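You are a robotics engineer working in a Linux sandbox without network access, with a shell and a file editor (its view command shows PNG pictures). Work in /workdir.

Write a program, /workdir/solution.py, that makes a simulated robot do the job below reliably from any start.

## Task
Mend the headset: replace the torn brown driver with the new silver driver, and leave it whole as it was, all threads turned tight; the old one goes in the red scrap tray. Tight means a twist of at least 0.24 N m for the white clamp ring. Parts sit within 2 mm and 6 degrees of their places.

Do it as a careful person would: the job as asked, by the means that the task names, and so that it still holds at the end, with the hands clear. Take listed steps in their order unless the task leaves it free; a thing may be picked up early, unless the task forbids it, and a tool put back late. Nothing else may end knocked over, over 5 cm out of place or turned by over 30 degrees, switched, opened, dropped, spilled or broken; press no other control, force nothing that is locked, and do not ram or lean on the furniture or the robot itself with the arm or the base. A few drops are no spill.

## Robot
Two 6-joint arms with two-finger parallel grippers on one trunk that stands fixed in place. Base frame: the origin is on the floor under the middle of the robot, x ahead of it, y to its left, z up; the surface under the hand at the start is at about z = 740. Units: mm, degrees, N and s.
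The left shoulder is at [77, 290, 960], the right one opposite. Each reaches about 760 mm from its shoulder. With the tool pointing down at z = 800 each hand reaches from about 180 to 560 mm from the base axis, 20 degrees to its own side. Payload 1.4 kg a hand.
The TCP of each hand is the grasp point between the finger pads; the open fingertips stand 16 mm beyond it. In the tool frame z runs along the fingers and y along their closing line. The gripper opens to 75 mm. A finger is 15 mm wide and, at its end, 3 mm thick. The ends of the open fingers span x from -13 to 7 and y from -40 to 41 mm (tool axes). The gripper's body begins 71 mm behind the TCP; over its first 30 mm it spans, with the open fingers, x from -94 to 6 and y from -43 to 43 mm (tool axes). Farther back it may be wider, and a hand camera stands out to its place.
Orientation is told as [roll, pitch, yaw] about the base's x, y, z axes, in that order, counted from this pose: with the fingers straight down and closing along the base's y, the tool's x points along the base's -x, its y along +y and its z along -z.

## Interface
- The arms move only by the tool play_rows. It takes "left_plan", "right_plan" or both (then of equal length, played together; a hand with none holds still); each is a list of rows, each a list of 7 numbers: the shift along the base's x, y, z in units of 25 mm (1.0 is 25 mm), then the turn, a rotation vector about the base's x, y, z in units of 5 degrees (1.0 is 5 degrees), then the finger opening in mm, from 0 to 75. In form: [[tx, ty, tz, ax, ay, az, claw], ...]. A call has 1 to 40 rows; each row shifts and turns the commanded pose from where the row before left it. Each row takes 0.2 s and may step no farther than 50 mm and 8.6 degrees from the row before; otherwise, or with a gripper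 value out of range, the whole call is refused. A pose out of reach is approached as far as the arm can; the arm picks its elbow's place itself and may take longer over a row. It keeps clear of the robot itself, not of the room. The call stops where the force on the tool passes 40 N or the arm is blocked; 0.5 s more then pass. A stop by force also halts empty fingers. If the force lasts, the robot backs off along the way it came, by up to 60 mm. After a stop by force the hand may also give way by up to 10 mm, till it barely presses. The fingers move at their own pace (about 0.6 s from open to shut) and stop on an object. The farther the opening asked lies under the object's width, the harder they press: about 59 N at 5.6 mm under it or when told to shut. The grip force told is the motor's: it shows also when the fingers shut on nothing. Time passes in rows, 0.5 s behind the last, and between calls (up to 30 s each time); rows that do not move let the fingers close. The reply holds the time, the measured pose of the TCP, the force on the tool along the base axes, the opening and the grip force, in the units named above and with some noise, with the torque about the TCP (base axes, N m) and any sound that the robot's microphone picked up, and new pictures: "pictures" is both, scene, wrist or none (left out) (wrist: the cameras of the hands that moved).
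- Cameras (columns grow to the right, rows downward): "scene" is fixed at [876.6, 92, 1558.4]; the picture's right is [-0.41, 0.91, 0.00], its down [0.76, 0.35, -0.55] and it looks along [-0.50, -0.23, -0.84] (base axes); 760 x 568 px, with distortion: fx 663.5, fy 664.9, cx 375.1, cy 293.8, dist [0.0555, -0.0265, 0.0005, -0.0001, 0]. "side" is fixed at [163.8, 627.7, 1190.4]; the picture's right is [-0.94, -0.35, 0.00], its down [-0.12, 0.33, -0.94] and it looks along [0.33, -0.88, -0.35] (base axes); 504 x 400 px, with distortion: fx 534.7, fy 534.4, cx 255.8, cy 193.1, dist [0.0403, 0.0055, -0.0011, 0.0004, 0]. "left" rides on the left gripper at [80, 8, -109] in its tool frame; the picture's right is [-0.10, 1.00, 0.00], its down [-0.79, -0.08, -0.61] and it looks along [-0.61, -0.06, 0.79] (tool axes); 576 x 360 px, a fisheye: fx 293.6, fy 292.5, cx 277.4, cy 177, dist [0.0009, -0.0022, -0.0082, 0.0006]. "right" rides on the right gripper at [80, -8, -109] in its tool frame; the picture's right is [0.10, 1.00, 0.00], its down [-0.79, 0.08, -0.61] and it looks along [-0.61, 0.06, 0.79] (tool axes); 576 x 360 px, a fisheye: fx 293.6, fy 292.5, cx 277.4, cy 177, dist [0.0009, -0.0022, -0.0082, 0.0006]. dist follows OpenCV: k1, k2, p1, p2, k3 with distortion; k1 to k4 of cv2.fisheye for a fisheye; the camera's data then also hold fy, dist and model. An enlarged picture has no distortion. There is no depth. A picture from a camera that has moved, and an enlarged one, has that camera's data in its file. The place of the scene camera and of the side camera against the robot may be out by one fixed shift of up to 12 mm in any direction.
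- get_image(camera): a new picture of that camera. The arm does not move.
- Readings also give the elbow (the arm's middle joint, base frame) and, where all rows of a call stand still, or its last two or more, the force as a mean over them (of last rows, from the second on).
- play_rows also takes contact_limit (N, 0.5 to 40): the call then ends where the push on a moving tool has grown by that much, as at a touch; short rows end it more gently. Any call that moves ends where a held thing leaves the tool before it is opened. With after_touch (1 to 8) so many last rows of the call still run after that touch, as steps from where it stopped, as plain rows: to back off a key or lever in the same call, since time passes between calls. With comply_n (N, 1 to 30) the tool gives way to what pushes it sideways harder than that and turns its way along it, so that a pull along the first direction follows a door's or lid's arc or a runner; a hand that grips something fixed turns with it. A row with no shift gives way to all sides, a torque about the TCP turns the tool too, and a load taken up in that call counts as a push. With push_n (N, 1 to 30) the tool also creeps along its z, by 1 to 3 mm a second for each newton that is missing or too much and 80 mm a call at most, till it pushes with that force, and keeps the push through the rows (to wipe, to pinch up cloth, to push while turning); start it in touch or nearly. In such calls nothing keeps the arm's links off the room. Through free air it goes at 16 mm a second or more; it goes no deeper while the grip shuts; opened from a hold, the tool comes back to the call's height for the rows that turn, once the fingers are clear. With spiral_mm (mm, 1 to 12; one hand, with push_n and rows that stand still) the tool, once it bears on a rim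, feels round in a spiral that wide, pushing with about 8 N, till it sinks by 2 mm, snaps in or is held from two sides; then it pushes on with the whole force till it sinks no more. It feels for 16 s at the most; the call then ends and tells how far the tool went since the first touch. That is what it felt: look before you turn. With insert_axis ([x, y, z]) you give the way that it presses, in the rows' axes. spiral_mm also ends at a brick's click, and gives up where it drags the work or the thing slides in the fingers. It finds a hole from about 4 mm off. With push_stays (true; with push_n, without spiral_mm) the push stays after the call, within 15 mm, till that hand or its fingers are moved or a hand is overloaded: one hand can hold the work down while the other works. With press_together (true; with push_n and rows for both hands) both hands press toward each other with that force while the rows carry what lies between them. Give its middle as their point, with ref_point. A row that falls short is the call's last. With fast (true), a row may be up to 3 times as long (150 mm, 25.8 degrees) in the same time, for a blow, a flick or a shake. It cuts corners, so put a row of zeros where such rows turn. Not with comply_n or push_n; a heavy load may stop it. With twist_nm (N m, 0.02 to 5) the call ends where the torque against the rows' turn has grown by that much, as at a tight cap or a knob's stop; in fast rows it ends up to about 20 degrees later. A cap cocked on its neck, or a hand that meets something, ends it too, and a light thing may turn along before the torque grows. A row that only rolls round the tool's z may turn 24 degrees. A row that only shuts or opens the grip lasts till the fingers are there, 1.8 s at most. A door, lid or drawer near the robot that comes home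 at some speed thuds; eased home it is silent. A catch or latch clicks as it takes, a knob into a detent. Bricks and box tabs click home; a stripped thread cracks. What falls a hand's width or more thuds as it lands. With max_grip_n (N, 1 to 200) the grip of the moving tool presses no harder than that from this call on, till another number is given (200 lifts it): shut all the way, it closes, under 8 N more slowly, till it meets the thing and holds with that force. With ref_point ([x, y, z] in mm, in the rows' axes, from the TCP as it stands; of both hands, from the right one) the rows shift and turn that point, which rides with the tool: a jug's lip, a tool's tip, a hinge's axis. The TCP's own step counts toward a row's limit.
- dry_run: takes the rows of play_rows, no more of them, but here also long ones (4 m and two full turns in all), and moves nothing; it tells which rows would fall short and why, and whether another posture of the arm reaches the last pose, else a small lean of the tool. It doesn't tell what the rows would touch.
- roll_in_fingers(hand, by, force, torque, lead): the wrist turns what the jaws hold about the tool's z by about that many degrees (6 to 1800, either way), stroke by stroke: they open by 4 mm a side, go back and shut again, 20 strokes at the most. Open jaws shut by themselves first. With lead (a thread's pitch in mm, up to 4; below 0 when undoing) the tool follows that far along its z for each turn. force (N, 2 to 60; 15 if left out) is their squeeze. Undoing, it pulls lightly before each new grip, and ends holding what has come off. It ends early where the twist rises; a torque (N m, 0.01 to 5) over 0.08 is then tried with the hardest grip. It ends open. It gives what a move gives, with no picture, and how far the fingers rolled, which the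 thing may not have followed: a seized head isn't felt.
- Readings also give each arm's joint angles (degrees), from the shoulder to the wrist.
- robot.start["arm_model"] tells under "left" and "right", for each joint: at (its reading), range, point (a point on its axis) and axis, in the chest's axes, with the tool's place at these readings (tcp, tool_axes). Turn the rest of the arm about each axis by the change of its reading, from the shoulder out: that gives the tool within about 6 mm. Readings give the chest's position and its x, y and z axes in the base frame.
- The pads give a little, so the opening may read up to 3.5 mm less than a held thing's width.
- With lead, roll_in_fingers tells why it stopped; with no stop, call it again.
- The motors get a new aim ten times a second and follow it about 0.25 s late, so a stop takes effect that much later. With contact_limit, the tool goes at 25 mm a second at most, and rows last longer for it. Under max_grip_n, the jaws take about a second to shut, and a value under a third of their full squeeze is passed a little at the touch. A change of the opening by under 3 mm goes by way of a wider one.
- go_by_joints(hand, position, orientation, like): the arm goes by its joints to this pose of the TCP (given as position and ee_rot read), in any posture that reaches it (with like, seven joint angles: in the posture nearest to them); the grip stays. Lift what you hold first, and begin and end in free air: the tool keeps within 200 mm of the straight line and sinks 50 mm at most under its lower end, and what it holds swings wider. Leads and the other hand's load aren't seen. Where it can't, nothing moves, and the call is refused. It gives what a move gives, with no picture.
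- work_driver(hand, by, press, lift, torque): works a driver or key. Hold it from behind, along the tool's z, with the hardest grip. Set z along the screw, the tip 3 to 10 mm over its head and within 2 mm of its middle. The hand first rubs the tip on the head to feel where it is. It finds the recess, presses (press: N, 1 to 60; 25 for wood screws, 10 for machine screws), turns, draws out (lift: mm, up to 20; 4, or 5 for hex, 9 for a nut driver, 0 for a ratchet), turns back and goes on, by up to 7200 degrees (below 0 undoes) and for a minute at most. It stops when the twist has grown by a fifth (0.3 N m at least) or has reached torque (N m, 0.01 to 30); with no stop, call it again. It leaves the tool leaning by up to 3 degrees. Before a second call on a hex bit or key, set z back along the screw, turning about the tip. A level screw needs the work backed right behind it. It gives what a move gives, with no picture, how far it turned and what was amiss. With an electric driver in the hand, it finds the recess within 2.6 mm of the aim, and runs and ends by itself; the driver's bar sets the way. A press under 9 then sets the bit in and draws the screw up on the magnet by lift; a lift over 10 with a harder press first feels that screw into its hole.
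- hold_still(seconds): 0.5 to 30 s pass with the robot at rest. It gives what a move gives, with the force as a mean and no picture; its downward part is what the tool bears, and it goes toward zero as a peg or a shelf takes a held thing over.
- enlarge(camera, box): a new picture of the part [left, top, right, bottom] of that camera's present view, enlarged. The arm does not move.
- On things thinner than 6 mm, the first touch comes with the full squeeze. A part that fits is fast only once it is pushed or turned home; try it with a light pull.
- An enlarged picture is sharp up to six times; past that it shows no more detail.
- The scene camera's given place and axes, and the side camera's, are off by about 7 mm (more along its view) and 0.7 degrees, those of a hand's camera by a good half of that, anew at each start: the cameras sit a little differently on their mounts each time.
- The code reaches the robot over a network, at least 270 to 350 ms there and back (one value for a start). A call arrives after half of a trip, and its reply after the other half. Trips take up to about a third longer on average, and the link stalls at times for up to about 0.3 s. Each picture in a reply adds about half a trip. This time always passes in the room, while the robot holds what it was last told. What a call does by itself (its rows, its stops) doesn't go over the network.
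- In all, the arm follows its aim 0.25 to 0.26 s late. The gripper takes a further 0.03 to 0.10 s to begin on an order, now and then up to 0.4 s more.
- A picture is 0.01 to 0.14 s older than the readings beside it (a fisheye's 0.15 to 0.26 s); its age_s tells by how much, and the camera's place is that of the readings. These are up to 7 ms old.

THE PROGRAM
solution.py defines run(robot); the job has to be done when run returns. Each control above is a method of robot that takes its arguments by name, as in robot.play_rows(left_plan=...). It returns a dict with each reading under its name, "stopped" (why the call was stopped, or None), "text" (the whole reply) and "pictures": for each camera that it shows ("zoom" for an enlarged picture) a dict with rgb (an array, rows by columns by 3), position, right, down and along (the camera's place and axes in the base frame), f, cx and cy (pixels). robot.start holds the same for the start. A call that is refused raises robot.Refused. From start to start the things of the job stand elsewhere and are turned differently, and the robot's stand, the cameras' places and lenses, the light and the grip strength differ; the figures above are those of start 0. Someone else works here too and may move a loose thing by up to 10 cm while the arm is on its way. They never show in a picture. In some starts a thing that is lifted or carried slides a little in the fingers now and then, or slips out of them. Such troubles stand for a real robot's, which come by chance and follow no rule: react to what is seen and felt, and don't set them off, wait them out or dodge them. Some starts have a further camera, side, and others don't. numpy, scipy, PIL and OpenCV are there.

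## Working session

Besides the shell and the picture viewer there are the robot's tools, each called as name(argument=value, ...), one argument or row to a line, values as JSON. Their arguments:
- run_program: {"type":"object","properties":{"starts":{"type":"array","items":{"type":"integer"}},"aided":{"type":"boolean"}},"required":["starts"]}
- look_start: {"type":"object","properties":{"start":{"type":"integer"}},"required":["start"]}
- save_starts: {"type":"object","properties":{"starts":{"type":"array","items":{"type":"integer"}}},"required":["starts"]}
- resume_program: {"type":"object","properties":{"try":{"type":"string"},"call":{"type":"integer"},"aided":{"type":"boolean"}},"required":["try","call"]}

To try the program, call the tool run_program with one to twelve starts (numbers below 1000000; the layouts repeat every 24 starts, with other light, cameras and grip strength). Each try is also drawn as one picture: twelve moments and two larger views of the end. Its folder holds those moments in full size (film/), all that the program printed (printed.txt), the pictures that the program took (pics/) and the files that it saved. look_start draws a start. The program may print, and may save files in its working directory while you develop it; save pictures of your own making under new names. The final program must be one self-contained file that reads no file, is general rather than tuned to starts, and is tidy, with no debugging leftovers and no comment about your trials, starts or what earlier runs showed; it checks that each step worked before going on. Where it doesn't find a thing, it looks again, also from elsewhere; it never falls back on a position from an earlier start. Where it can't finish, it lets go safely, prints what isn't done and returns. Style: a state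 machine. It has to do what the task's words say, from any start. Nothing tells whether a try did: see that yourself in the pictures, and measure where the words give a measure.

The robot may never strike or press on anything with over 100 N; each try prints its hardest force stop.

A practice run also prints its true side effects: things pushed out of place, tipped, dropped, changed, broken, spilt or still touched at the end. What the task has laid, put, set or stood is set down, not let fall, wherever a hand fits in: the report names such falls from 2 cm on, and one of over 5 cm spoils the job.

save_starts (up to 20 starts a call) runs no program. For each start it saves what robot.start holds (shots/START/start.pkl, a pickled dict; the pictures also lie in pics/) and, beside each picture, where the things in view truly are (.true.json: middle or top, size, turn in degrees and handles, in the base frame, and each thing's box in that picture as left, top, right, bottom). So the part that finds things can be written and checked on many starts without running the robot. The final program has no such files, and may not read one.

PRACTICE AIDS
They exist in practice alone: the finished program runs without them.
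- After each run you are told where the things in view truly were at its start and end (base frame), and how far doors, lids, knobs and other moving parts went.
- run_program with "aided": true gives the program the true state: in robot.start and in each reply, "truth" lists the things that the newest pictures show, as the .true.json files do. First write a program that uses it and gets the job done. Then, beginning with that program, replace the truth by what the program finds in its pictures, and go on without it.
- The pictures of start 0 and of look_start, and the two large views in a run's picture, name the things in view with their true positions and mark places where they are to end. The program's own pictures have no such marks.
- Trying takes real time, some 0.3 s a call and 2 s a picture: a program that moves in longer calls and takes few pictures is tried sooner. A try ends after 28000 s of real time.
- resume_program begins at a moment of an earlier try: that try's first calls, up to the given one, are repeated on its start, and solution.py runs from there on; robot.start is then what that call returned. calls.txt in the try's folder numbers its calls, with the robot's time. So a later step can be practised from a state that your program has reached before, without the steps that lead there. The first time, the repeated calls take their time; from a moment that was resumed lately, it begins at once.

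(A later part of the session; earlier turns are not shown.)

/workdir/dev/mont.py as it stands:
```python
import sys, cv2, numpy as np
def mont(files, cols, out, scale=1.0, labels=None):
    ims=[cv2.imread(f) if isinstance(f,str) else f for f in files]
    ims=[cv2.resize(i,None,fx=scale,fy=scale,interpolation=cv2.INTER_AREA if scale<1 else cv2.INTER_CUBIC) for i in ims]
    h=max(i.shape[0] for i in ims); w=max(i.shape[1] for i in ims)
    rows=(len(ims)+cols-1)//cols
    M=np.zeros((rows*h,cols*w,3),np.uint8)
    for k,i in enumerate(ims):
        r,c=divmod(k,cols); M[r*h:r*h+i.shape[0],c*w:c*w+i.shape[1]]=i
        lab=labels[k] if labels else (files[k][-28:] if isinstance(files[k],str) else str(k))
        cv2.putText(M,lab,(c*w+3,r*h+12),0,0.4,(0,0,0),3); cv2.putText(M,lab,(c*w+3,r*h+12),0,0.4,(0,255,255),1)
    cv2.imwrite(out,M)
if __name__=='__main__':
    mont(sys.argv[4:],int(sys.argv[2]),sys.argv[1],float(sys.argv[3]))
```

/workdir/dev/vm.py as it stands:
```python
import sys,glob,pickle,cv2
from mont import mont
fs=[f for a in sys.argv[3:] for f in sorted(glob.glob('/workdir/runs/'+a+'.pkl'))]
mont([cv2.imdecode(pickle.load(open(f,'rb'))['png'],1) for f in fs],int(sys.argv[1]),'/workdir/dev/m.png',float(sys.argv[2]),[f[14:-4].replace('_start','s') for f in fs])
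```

```bash
cd /workdir/dev; wc -l src/*.py; cat /workdir/solution.py; cat wrap.py; ls /workdir/runs | tail -20; python3 vm.py 1 1.0 '051_start49/v0758z'
```

```text
  355 src/a_base.py
  396 src/b_hand.py
  389 src/c_parts.py
  944 src/d_job.py
 2084 total
import sys; sys.path.insert(0,'/workdir/dev')
import sol,dbg,numpy as np,traceback
from sol import *
def body(job):
    job.worker.grip=None; job.worker.claw=54; job.worker.rise_to(90); job.lost[OLD_DRIVER]=job.worker.tip
    for twin in UPTURNED[::-1][:1]+UPTURNED[:2]:
      try:
        part=twin.upright; print('TEST',part.name)
        top=job.find(part); hand,tilt=job.nearest_hand(top)
        job.pick_up(hand,part,tilt,part.depth)
        if part in DRIVERS: twin=replace(twin,looks=replace(twin.looks,edges=(twin.looks.edges[0],replace(twin.looks.edges[1],arc=(80,180)))))
        hand.grip.part=replace(part,upright=twin)
        job.park(job.turn_over(hand))
        print('  flipped; retrieve',job.robot.n); dbg.save_job(sol,job,f'job_{job.robot.n:04d}_recover.pk')
        job.retrieve(part)
        print('  ok')
      except Setback as e:
        print('  SETBACK',e); return
def run(robot): dbg.main(sol,robot,resume=('045_start49',339),body=body)
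import sys; sys.path.insert(0,'/workdir/dev')
import sol,dbg
sol.Job.TRIES=5
def run(robot): dbg.main(sol,robot)
043_start47
044_start32
045_start49
045_start50
045_start54
045_start56
045_start58
045_start59
045_start60
045_start61
045_start63
045_start65
045_start66
045_start69
046_start49
047_start49
048_start49
049_start49
050_start49
051_start49
```

```bash
cd /workdir/dev; cat src/a_base.py src/b_hand.py
```

```text
"""Replace the torn driver of a one-ear headset.

All places are given in the mat's frame: origin in the middle of the teal mat, x away from the
robot, y along the mat to the left, z up, in mm.  The arms' own readings are several millimetres
and degrees off, so each hand finds its true pose from the mat's grid and finds the parts in the
same picture.  The job itself is the state machine in class Job.
"""
import copy
import re
from collections import Counter
from contextlib import ExitStack, contextmanager, suppress
from dataclasses import dataclass, replace

import cv2
import numpy as np
from scipy.ndimage import map_coordinates
from scipy.optimize import least_squares
from scipy.spatial.transform import Rotation

UP = np.array([0.0, 0.0, 1.0])
FINGERS_DOWN = np.diag([-1.0, 1.0, -1.0])
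CIRCLE = np.array([[np.cos(angle), np.sin(angle), 0] for angle in np.radians(range(0, 360, 10))])

MAT_HALF = np.array([156.0, 396.0])
MAT_THICKNESS = 12.0
TABLE_HEIGHT = 740.0
GRID_PITCH = 50


class Setback(Exception):
    """A step did not work out; the state machine looks again and retries."""


class GripLost(Setback):
    """A move ended because the held thing left the fingers."""


# ---------------------------------------------------------------- geometry

def rotation(vector):
    """Rotation matrix of a rotation vector in degrees."""
    return Rotation.from_rotvec(vector, degrees=True).as_matrix()


def rotation_vector(matrix):
    return Rotation.from_matrix(matrix).as_rotvec(degrees=True)


def attitude(yaw, tilt):
    """Tool axes with the fingers leaning by tilt towards the heading yaw and closing level."""
    return rotation([0, 0, yaw]) @ rotation([0, -tilt, 0]) @ FINGERS_DOWN


def leaning(axis):
    """The least rotation that takes the vertical to this axis."""
    return rotation(np.degrees(np.cross(UP, axis)) / np.sinc(np.arccos(min(1.0, axis[2])) / np.pi))


def heading(vector):
    return float(np.degrees(np.arctan2(vector[1], vector[0])))


def wrap(angle):
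    return (angle + 180) % 360 - 180


def at(place, z):
    return np.array([place[0], place[1], z], float)


def apart(a, b=(0.0, 0.0)):
    """Level distance between two places."""
    return float(np.hypot(a[0] - b[0], a[1] - b[1]))


def ground(place):
    """Height of the surface at a place: the mat, or the table beside it."""
    return 0.0 if np.all(np.abs(place[:2]) < MAT_HALF + 4) else -MAT_THICKNESS


def robust(residuals):
    """Residuals for least_squares that give outliers little weight."""
    return np.sign(residuals) * np.sqrt(np.log1p(residuals ** 2))


class Kinematics:
    """The arm's model, to tell which poses it reaches with room to spare."""

    JOINTS = [0, 1, 3, 4, 5, 6]
    LIMIT_MARGIN = 5
    MOST_ELBOW_BEND = 146

    def __init__(self, start, name):
        model = start["arm_model"][name]
        chest = np.array(start["chest position"])
        self.rest = np.array(model["at"])[self.JOINTS]
        self.points = np.array(model["point"])[self.JOINTS] + chest
        self.axes = np.array(model["axis"])[self.JOINTS]
        self.axes /= np.linalg.norm(self.axes, axis=1, keepdims=True)
        self.tcp = np.array(model["tcp"]) + chest
        self.tool = Rotation.from_matrix(np.array(model["tool_axes"]).T).as_matrix()
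        limits = np.array(model["range"], float)[self.JOINTS]
        self.low, self.high = limits[:, 0] + self.LIMIT_MARGIN, limits[:, 1] - self.LIMIT_MARGIN

    def forward(self, angles):
        turn, shift, axes, points = np.eye(3), np.zeros(3), [], []
        steps = rotation(self.axes * (angles - self.rest)[:, None])
        for axis, point, step in zip(self.axes, self.points, steps):
            axes.append(turn @ axis)
            points.append(turn @ point + shift)
            shift = turn @ (point - step @ point) + shift
            turn = turn @ step
        tcp = turn @ self.tcp + shift
        jacobian = np.vstack([np.radians(np.cross(axes, tcp - points)).T, 3 * np.array(axes).T])
        return tcp, turn @ self.tool, jacobian

    def solve(self, tcp, tool):
        """The joint angles for a pose, or None if there are none well within the limits."""
        angles = self.rest.copy()
        for _ in range(30):
            now, now_tool, jacobian = self.forward(angles)
            error = np.r_[tcp - now, 3 * rotation_vector(tool @ now_tool.T)]
            if np.linalg.norm(error) < 0.5:
                return angles if np.all((angles > self.low) & (angles < self.high)) else None
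            step = jacobian.T @ np.linalg.solve(jacobian @ jacobian.T + 0.03 * np.eye(6), error)
            angles += step * min(1, 20 / np.abs(step).max())
            angles[2], angles[4] = max(angles[2], 15), max(angles[4], 8)
        return None

    def reaches(self, tcp, tool, elbow_bend):
        angles = self.solve(tcp, tool)
        return angles is not None and elbow_bend < angles[2] < self.MOST_ELBOW_BEND


# ---------------------------------------------------------------- pictures

class View:
    """A picture with its lens, the camera's pose and two colour measures.

    warmth is log(red / the mean of green and blue) and light is log(red), both counted from the
    mat's colour.  Warmth hardly changes in shadow: 0 on the mat, about 0.4 on anything grey.
    """

    def __init__(self, picture, mat_colour=None):
        self.rgb = picture["rgb"]
        self.focal = np.array([picture["f"], picture.get("fy", picture["f"])])
        self.centre = np.array([picture["cx"], picture["cy"]])
        self.fisheye = picture.get("model") == "fisheye"
        self.dist = picture.get("dist")
        axes = np.c_[picture["right"], picture["down"], picture["along"]]
        self.axes = Rotation.from_matrix(axes).as_matrix()
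        self.position = np.array(picture["position"], float)
        logs = np.log(cv2.GaussianBlur(self.rgb.astype(np.float32), (0, 0), 0.8) + 4)
        self.warmth = logs[..., 0] - (logs[..., 1] + logs[..., 2]) / 2
        if mat_colour is None:
            teal = (self.warmth < min(-0.2, np.percentile(self.warmth, 8) + 0.15)) & (self.rgb[..., 1] > 60)
            mat_colour = np.median(logs[teal], axis=0) if teal.any() else np.log([115, 180, 178])
        self.mat_colour = mat_colour
        self.warmth -= mat_colour[0] - (mat_colour[1] + mat_colour[2]) / 2
        self.light = logs[..., 0] - mat_colour[0]
        self.clear = np.ones_like(self.light)
        self.images = {}

    def measured(self, measure):
        if measure not in self.images:
            self.images[measure] = measure(self)
        return self.images[measure]

    @property
    def mat(self):
        return (self.warmth < 0.16) & (self.light > -1.0) & (self.clear > 0)

    @property
    def bare(self):
        """The mat less its rims and less thin dark things, which take on its colour."""
        thin = cv2.morphologyEx(self.light, cv2.MORPH_BLACKHAT, np.ones((15, 15))) > 0.3
        return cv2.erode((self.mat & ~thin).astype(np.uint8), np.ones((3, 3)))

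    def posed(self, axes, position):
        view = copy.copy(self)
        view.axes, view.position = axes, position
        return view

    def nudged(self, change):
        """The view with the camera turned by change[:3] and shifted by change[3:]."""
        return self.posed(rotation(change[:3]) @ self.axes, self.position + change[3:])

    def levelled(self, axis, point):
        """The view turned about a point, so that a thing with this axis seems to lie level."""
        back = leaning(axis).T
        return self.posed(back @ self.axes, point + back @ (self.position - point))

    def project(self, points):
        local = (np.asarray(points, float) - self.position) @ self.axes
        across, depth = local[..., :2], local[..., 2]
        if self.fisheye:
            radius = np.linalg.norm(across, axis=-1)
            angle = np.minimum(np.arctan2(radius, depth), 1.5)
            scale = angle * np.polyval([*self.dist[::-1], 1], angle ** 2) / np.maximum(radius, 1e-9)
        else:
            scale = 1 / np.maximum(depth, 1e-3)
            if self.dist is not None:
                square = np.minimum((across ** 2).sum(-1) * scale ** 2, 1)
                scale = scale * np.polyval([self.dist[4], self.dist[1], self.dist[0], 1], square)
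        return self.centre + self.focal * across * scale[..., None]

    def rays(self, pixels):
        flat = (np.asarray(pixels, float) - self.centre) / self.focal
        if self.fisheye:
            angle = radius = np.linalg.norm(flat, axis=-1)
            for _ in range(6):
                angle = radius / np.polyval([*self.dist[::-1], 1], angle ** 2)
            flat = flat * (np.tan(angle) / np.maximum(radius, 1e-9))[..., None]
        rays = np.concatenate([flat, np.ones_like(flat[..., :1])], axis=-1) @ self.axes.T
        return rays / np.linalg.norm(rays, axis=-1, keepdims=True)

    def on_plane(self, pixels, z):
        rays = self.rays(pixels)
        return self.position + rays * ((z - self.position[2]) / np.minimum(rays[..., 2:], -0.05))

    def pixels_per_mm(self, point):
        return self.focal[0] / np.linalg.norm(point - self.position)

    def hide(self, points):
        """Mark the outline of these points as hidden."""
        hull = cv2.convexHull(np.clip(self.project(points), -5000, 5000).astype(np.int32))
        cv2.fillConvexPoly(self.clear, hull, 0)


def sample(image, pixels):
    """Values of an image at fractional pixels; 0 outside it."""
    return map_coordinates(np.asarray(image, np.float32), [pixels[..., 1], pixels[..., 0]], order=1)


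def line_normals(view, points, directions):
    """Pixels of these points, the picture's step for 1 mm along each line, and the lines' normals."""
    pixels = view.project(points)
    steps = view.project(points + directions) - pixels
    normals = np.c_[-steps[:, 1], steps[:, 0]] / (np.linalg.norm(steps, axis=1, keepdims=True) + 1e-9)
    return pixels, steps, normals


def plane_points(xs, ys, z):
    x, y = np.meshgrid(xs, ys, indexing="ij")
    return np.dstack([x, y, np.full(x.shape, float(z))])


# ---------------------------------------------------------------- the mat

POSE_DOUBT = np.array([3.0, 3.0, 3.0, 12.0, 12.0, 12.0])


def best_rectangle(evidence, half, middle, reach, cell):
    """Mean evidence, axes and middle of the level rectangle that covers the most evidence."""
    square = plane_points(*[np.arange(-reach, reach, cell)] * 2, 0)
    best = (-np.inf, None, None)
    for yaw in range(-90, 90, 3):
        axes = rotation([0, 0, yaw])
        points = middle + square @ axes.T
        cover = cv2.blur(evidence(points), tuple(int(side / cell) * 2 + 1 for side in half[::-1]), borderType=cv2.BORDER_CONSTANT)
        if cover.max() > best[0]:
            best = (cover.max(), axes, points[np.unravel_index(cover.argmax(), cover.shape)])
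    return best


def find_mat(views):
    """Rough axes and origin of the mat in the base frame, from views posed in the base frame."""
    votes = [np.where(view.mat, 1.0, np.where(view.light > 0, -0.4, 0.0)) for view in views]

    def evidence(points):
        return np.clip(sum(sample(vote, view.project(points)) for vote, view in zip(votes, views)), -0.4, 1)

    score, axes, origin = best_rectangle(evidence, MAT_HALF, np.array([400, 0, TABLE_HEIGHT + MAT_THICKNESS]), 750, 8)
    if score < 0.25:
        raise Setback("the mat is not in view")
    return axes, origin


def fit_mat_outline(view):
    """The view, posed so that the mat's border lies where the picture shows it."""
    mat = cv2.morphologyEx(view.mat.astype(np.uint8), cv2.MORPH_OPEN, np.ones((3, 3)))
    outlines = [c[::2, 0] for c in cv2.findContours(mat, cv2.RETR_EXTERNAL, cv2.CHAIN_APPROX_NONE)[0] if len(c) > 60]
    if not outlines:
        return view
    pixels = np.vstack(outlines).astype(float)
    soft = cv2.GaussianBlur(mat.astype(np.float32), (0, 0), 2)
    outward = -np.c_[sample(cv2.Sobel(soft, -1, 1, 0), pixels), sample(cv2.Sobel(soft, -1, 0, 1), pixels)]
    outward /= np.linalg.norm(outward, axis=1, keepdims=True) + 1e-9
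    table = (view.warmth > 0.2) & (view.light > -0.1)
    border = np.all([sample(table, pixels + step * outward) > 0.5 for step in (3, 9)], axis=0)
    border &= sample(view.mat, pixels + 16 * outward) < 0.5
    pixels = (pixels + 0.5 * outward)[border]

    def residuals(change, scale):
        moved = view.nudged(change)
        points = moved.on_plane(pixels, 0)
        slant = view.focal[0] * moved.position[2] / ((points - moved.position) ** 2).sum(1)
        return np.r_[robust(np.max(np.abs(points[:, :2]) - MAT_HALF, axis=1) * slant / scale), change / POSE_DOUBT]

    change = np.zeros(6)
    for scale in (20, 8, 3, 1.5):
        change = least_squares(residuals, change, args=(scale,), x_scale=POSE_DOUBT, max_nfev=20).x
    return view.nudged(change)


def grid_samples():
    lines_x, lines_y = [np.arange(-(half - 10) // GRID_PITCH + 1, (half - 10) // GRID_PITCH + 1) * GRID_PITCH
                        for half in MAT_HALF]
    along_y = plane_points(lines_x, np.arange(-385, 386, 6), 0).reshape(-1, 3)
    along_x = plane_points(np.arange(-147, 148, 6), lines_y, 0).reshape(-1, 3)
    return np.vstack([along_y, along_x]), np.repeat([[0, 1.0, 0], [1.0, 0, 0]], [len(along_y), len(along_x)], axis=0)


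GRID_POINTS, GRID_DIRECTIONS = grid_samples()


def fit_mat_grid(view, windows):
    """The view posed by the mat's grid lines, and the number of line pieces that agree with it.

    In each pass the lines are sought within so many pixels of where the pose so far puts them.
    """
    mat = cv2.erode(view.mat.astype(np.uint8), np.ones((5, 5)), borderValue=0).astype(np.float32)
    grey = np.log(cv2.GaussianBlur(view.rgb.astype(np.float32) @ np.float32([0.55, 0.3, 0.15]), (0, 0), 0.7) + 4)
    change, agreeing = np.zeros(6), 0
    for window in windows:
        moved = view.nudged(change)
        pixels, steps, normals = line_normals(moved, GRID_POINTS, GRID_DIRECTIONS)
        to_next_line = moved.project(GRID_POINTS + GRID_PITCH * GRID_DIRECTIONS[:, [1, 0, 2]]) - pixels
        free = np.abs((to_next_line * normals).sum(1)) > 2.5 * window
        for side in (-1, 0, 1):
            free &= sample(mat, pixels + side * min(window, 6) * normals) > 0.9
        if free.sum() < 30:
            continue
        points, pixels, steps, normals = GRID_POINTS[free], pixels[free], steps[free], normals[free]
        offsets = np.linspace(-window, window, 2 * max(12, int(window)) + 1)
        across = pixels[:, None] + offsets[:, None] * normals[:, None]
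        flank = (np.maximum(2.5, 0.9 * np.linalg.norm(steps, axis=1))[:, None] * normals)[:, None]
        along = np.linspace(-6, 6, 11)[:, None, None, None] * steps[:, None]
        left, middle, right = [sample(grey, across + side * flank + along).mean(0) for side in (-1, 0, 1)]
        ridge = (middle - (left + right) / 2) * (middle > np.maximum(left, right) + 0.005) * (sample(mat, across) > 0.9)
        peak = ridge.argmax(1)
        found = (peak > 0) & (peak < len(offsets) - 1)
< truncated lines 343-425 >
...   self.keep_off = None
        self.view = View(robot.start["pictures"][name])
        self.mat_colour = self.view.mat_colour
        self.mount_axes = self.tool.T @ self.view.axes
        self.mount_place = self.tool.T @ (self.view.position - self.tcp)

    def read(self, reply):
        self.tcp = np.array(reply[f"{self.name}_position"], float)
        self.tool = Rotation.from_euler("xyz", reply[f"{self.name}_ee_rot"], degrees=True).as_matrix() @ FINGERS_DOWN
        self.joints = [float(angle) for angle in reply[f"{self.name}_joint angles"]]
        self.twist = float(reply[f"{self.name}_wrist_torque"][2])
        self.opening = float(reply[f"{self.name}_gripper_width"])
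        self.listen(reply)

    def listen(self, reply):
        self.heard += str(reply.get("heard", "")).replace(",", " ").split()

    def set_mat(self, axes, origin):
        """Take the mat's pose in the base frame; looks correct what follows from it."""
        self.mat_axes, self.mat_origin = axes, origin
        self.skew, self.tip_fix = np.zeros(3), np.zeros(3)

    @contextmanager
    def framed(self, axes, origin):
        """Steer for a while, by the readings alone, in another frame than the mat's."""
        kept = self.mat_axes, self.mat_origin, self.skew, self.tip_fix
        self.set_mat(axes, origin)
        self.over_mat = False
        try:
            yield
        finally:
            self.mat_axes, self.mat_origin, self.skew, self.tip_fix = kept
            self.over_mat = True

    # The readings are off by a shift and by a skew at the wrist, which swings round with the arm.

    def swing(self, tip, axes):
        return rotation([0, 0, self.outward(tip - WRIST_TO_TIP * axes[:, 2])])

    def read_pose(self):
        return self.mat_axes.T @ (self.read_tip - self.mat_origin), self.mat_axes.T @ self.tool

    def pose(self):
        tip, axes = self.read_pose()
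        skewed = rotation(self.swing(tip, axes) @ self.skew) @ axes
        return tip + WRIST_TO_TIP * (skewed - axes)[:, 2] + self.tip_fix, skewed

    def correct(self, tip, axes):
        """Take this as the true pose that goes with the present readings."""
        read_tip, read_axes = self.read_pose()
        self.skew = self.swing(read_tip, read_axes).T @ rotation_vector(axes @ read_axes.T)
        self.tip_fix = self.tip_fix + tip - self.tip

    def readings_for(self, tip, axes):
        """The tip and the tool's axes, in the base frame, that the arm will read in this true pose."""
        tip = tip - self.tip_fix
        straight = rotation(-self.swing(tip, axes) @ self.skew) @ axes
        tip = tip + WRIST_TO_TIP * (straight - axes)[:, 2]
        return self.mat_axes @ tip + self.mat_origin, self.mat_axes @ straight

    @property
    def read_tip(self):
        return self.tcp + self.tool @ TIP

    @property
    def tip(self):
        return self.pose()[0]

    @property
    def axes(self):
        return self.pose()[1]

    @property
    def axes_fix(self):
        return self.axes @ self.tool.T

    @property
    def yaw(self):
        return heading(self.axes[:, 1]) - 90

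    @property
    def ahead(self):
        """The level direction at right angles to the fingers' closing line."""
        return np.cross(self.axes[:, 1], UP)

    @property
    def pivot(self):
        """Where the arm's first axis stands."""
        return self.mat_axes.T @ (self.kinematics.points[0] - self.mat_origin)

    def outward(self, place):
        """The heading in which the arm reaches out to a place."""
        return heading(at(place, 0) - self.pivot)

    def rest_pose(self):
        """Drawn back, up and to its own side, but not beyond the mat, which it overlooks from there."""
        outmost = heading(self.mat_axes[0]) + 20 * self.side
        for yaw in np.linspace(outmost, self.outward((0, 0)), 20):
            tip = at(self.pivot + 240 * rotation([0, 0, yaw])[:, 0], REST_HEIGHT)
            if abs(tip[1]) < MAT_HALF[1] - 55 and tip[0] < 40:
                break
        return tip, attitude(np.clip(heading(-tip), yaw - 30, yaw + 30), LEAST_TILT)

    def reaches(self, tip, yaw, tilt, headroom=60):
        tip, tool = self.readings_for(tip, attitude(yaw, tilt))
        return all(self.kinematics.reaches(tip - tool @ TIP + lift * UP, tool, bend) for lift, bend in ((0, 42), (headroom, 34)))

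    def reaches_out(self, place, tilt):
        """Whether the arm can work at a place, clear of the other arm, with the tool leaning outward."""
        key = (round(apart(place, self.pivot) / 8), round(place[2] / 15), round(tilt))
        if key not in self.reach_known:
            self.reach_known[key] = self.reaches(place, self.outward(place), tilt)
        return self.reach_known[key] and apart(place, self.keep_off) > ELBOW_ROOM

    def least_tilt(self, place):
        return next((tilt for tilt in range(LEAST_TILT, 46, 2) if self.reaches_out(place, tilt)), np.inf)

    # -- seeing

    def calibrate(self):
        """Find how the camera sits on its mount from the fingers' outlines."""
        wide = self.view.posed(self.mount_axes, self.mount_place)
        change = fit_fingers([wide], self.opening, np.zeros(6), (20, 12, 6, 3, 2))
        ends = [wide.nudged(change).project([2, side * (self.opening / 2 + 3), -3]) for side in (-1, 1)]
        close = [self.enlarge(end, 55).posed(self.mount_axes, self.mount_place) for end in ends]
        mounted = wide.nudged(fit_fingers(close, self.opening, change, (2, 1, 1)))
        self.mount_axes, self.mount_place = mounted.axes, mounted.position

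    def enlarge(self, pixel, half):
        height, width = self.view.rgb.shape[:2]
        half = int(np.clip(half, 48, height // 2 - 1))
        x, y = np.clip(pixel, half, [width - half, height - half]).astype(int).tolist()
        reply = self.robot.enlarge(camera=self.name, box=[x - half, y - half, x + half, y + half])
        self.listen(reply)
        return View(reply["pictures"]["zoom"], self.mat_colour)

    def as_mounted(self, view):
        """The view at the camera's present pose, with the fingers marked as hiding what is behind."""
        view = view.posed(self.axes @ self.mount_axes, self.tip + self.axes @ (self.mount_place - TIP))
        view.clear = np.ones_like(view.light)
        for side in (-1, 1):
            view.hide(self.tip + (finger(side, self.opening) - TIP) @ self.axes.T)
        view.clear = cv2.erode(view.clear, np.ones((5, 5)))
        return view

    def localise(self, view, doubt=28):
        """Correct the hand's pose by the mat in this view; tells whether that worked."""
        guess = self.view = self.as_mounted(view)
        if not self.over_mat:
            return False
        fits = [fit_mat_grid(guess, (24, 12, 6, 3, 2))]
        if guess.position[2] > 230 or fits[0][1] < 80:
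            by_outline = fit_mat_grid(fit_mat_outline(guess), (8, 5, 3, 2))
            fits.insert(int(by_outline[1] < 0.8 * fits[0][1]), by_outline)
        for fitted, agreeing in fits:
            axes = fitted.axes @ self.mount_axes.T
            tip = fitted.position - axes @ (self.mount_place - TIP)
            if agreeing >= 40 and np.linalg.norm(tip - self.tip) < doubt:
                self.correct(tip, axes)
                self.view = fitted
                return True
        return False

    def look(self):
        """Localise by a new picture; as that is older than the readings, the arm has to stand still."""
        for _ in range(3):
            before = self.tcp
            reply = self.play([np.zeros(6)], pictures="wrist")
            if np.linalg.norm(self.tcp - before) < 1:
                break
        return self.localise(View(reply["pictures"][self.name], self.mat_colour))

    def zoom(self, point, radius):
        """An enlarged view of so many mm round a point, from the pose of the last look."""
        return self.as_mounted(self.enlarge(self.view.project(point), radius * self.view.pixels_per_mm(point)))

    # -- moving

    def play(self, steps, **options):
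        """Play steps (shift in mm and turn in degrees, base axes) with the present claw order."""
        rows = [[*(step[:3] / 25).tolist(), *(step[3:] / 5).tolist(), float(self.claw)] for step in steps]
        reply = self.robot.play_rows(**{f"{self.name}_plan": rows}, **options)
        self.read(reply)
        shortfall = max(map(float, re.findall(r"short by ([\d.]+) mm", reply["text"])), default=0.0)
        if reply["stopped"] or shortfall > 2:
            reason = reply["stopped"] or "out of reach"
            self.regain_aim()
            raise (GripLost if "left the tool" in reason else Setback)(f"the {self.name} arm was stopped: {reason}")
        return reply

    def regain_aim(self):
        """After a stop the commanded pose is unknown: command the pose that is read."""
        self.aim_tcp, self.aim_tool = self.tcp, self.tool
        angles = Rotation.from_matrix(self.tool @ FINGERS_DOWN).as_euler("xyz", degrees=True)
        with suppress(self.robot.Refused):
            self.read(self.robot.go_by_joints(hand=self.name, position=self.tcp.tolist(),
                                              orientation=angles.tolist(), like=self.joints))

    def nudge(self, shift, turn=(0, 0, 0), pace=20, rest=0):
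        """Shift the commanded tip and turn the tool about it (mat axes), at pace mm a row at most."""
        shift, turn = self.mat_axes @ np.asarray(shift, float), self.axes_fix.T @ np.asarray(turn, float)
        count = int(max(1, np.ceil(np.linalg.norm(shift) / pace), np.ceil(np.linalg.norm(turn) / 6)))
        steps = []
        for _ in range(count):
            tool = rotation(turn / count) @ self.aim_tool
            step = shift / count + (self.aim_tool - tool) @ TIP
            steps.append(np.r_[step, turn / count])
            self.aim_tcp, self.aim_tool = self.aim_tcp + step, tool
        steps += [np.zeros(6)] * rest
        for start in range(0, len(steps), 40):
            self.play(steps[start:start + 40])

    @property
    def lag(self):
        """How far the tip is read from where it is commanded."""
        return self.mat_axes.T @ (self.read_tip - self.aim_tcp - self.aim_tool @ TIP)

    def move(self, tip, axes, pace=20):
        """Command a pose outright; joint friction leaves the tip up to a centimetre off it."""
        tip, tool = self.readings_for(tip, axes)
        self.nudge(self.mat_axes.T @ (tip - self.aim_tcp - self.aim_tool @ TIP),
                   self.axes_fix @ rotation_vector(tool @ self.aim_tool.T), pace, rest=1)

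    def sweep(self, tip, axes):
        """Go to a pose by turning the joints evenly, where the straight way would pass their limits."""
        tip, tool = self.readings_for(tip, axes)
        ends = [self.kinematics.solve(*pose) for pose in ((self.aim_tcp, self.aim_tool), (tip - tool @ TIP, tool))]
        if any(angles is None for angles in ends):
            raise Setback(f"the {self.name} arm does not reach there")
        steps = []
        for angles in np.linspace(*ends, 30)[1:]:
            tcp, tool, _ = self.kinematics.forward(angles)
            steps.append(np.r_[tcp - self.aim_tcp, rotation_vector(tool @ self.aim_tool.T)])
            self.aim_tcp, self.aim_tool = tcp, tool
        self.play([*steps, np.zeros(6)])

    def relax(self, share=0.75):
        """Take back most of a command that lies under the hand, so that it neither pushes nor creeps."""
        if self.lag[2] > 2:
            self.nudge(share * self.lag, share * self.axes_fix @ rotation_vector(self.tool @ self.aim_tool.T))

    def settle(self):
        """Relax step by step, for as long as that leaves the hand at its height."""
        height = self.tip[2]
        if self.lag[2] <= 2:
            self.nudge(1.5 * UP)
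        for _ in range(4):
            if self.tip[2] < height + 0.35:
                self.relax(0.28)

    def ease_up(self, distance, until=lambda: False):
        """Rise by this much and little more."""
        height = self.tip[2] + distance
        for _ in range(15):
            if self.tip[2] < height and not until():
                self.nudge(np.clip(height - self.tip[2], 2, 5) * UP, pace=3)

    def rise_to(self, z, pace=10):
        for _ in range(5):
            if self.tip[2] > z - 2:
                return
            self.nudge((z - self.tip[2] + max(self.lag[2], 0) + 5) * UP, pace=pace)
        raise Setback(f"the {self.name} hand does not come up")

    def hover(self, tip, axes, clearance):
        """Travel with the tip over the height clearance, come down to this pose and look."""
        height = max(tip[2] + 16, clearance + 10)
        self.rise_to(clearance)
        self.move(at(tip, height), axes)
        self.nudge((tip[2] - 7 - height) * UP, pace=11, rest=1)
        if not self.look():
            self.nudge(15 * UP, rest=1)
            if not self.look():
                raise Setback(f"the {self.name} hand does not see the mat's grid")

    def align(self, goal, axes):
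        """Bring the tip over the goal and the tool to these axes."""
        for _ in range(4):
            miss, turn = at(goal - self.tip, 0), rotation_vector(axes @ self.axes.T)
            if apart(miss) < 2 and np.linalg.norm(turn[:2]) < 1.2 and abs(turn[2]) < 4:
                break
            self.nudge(0.8 * miss, 0.9 * turn, rest=1)

    def descend(self, goal, above=0.0, stall=12.0):
        """Step down to so far above the goal, steering sideways; False if something is in the way.

        Short steps, all downward, keep the joints' friction on one side, so that the tip lands
        within about a millimetre.
        """
        unanswered = 0.0
        for _ in range(40):
            miss, height = goal - self.tip, self.tip[2]
            left = -miss[2] - above
            if left < (0.6 if above == 0 else 1.5):
                return True
            if unanswered > max(stall, min(1.5 * left, 14)):
                break
            step = min(np.clip(0.35 * -miss[2], 2, 7), 0.8 * left)
            self.nudge([*np.clip(0.5 * miss[:2], -2, 2), -step])
            unanswered = unanswered + step if height - self.tip[2] < min(0.5, 0.3 * step) else 0.0
        return False

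    def centre(self, goal, tolerance):
        """Correct sideways until a look shows the tip over the goal."""
        for _ in range(4):
            if apart(goal, self.tip) < tolerance:
                return True
            for _ in range(4):
                self.nudge(at(np.clip(0.6 * (goal - self.tip), -2.5, 2.5), 0))
                if apart(goal, self.tip) < 0.7 * tolerance:
                    break
            self.look()
        return apart(goal, self.tip) < tolerance

    @property
    def holds(self):
        """Whether the part that was gripped still keeps the fingers apart."""
        return self.opening > self.grip.part.width - 6

    def open(self, width):
        self.claw = width
        self.play([np.zeros(6)] * 4)

    def shut(self, force):
        self.claw = 0
        self.play([np.zeros(6)] * 9, max_grip_n=force)
```

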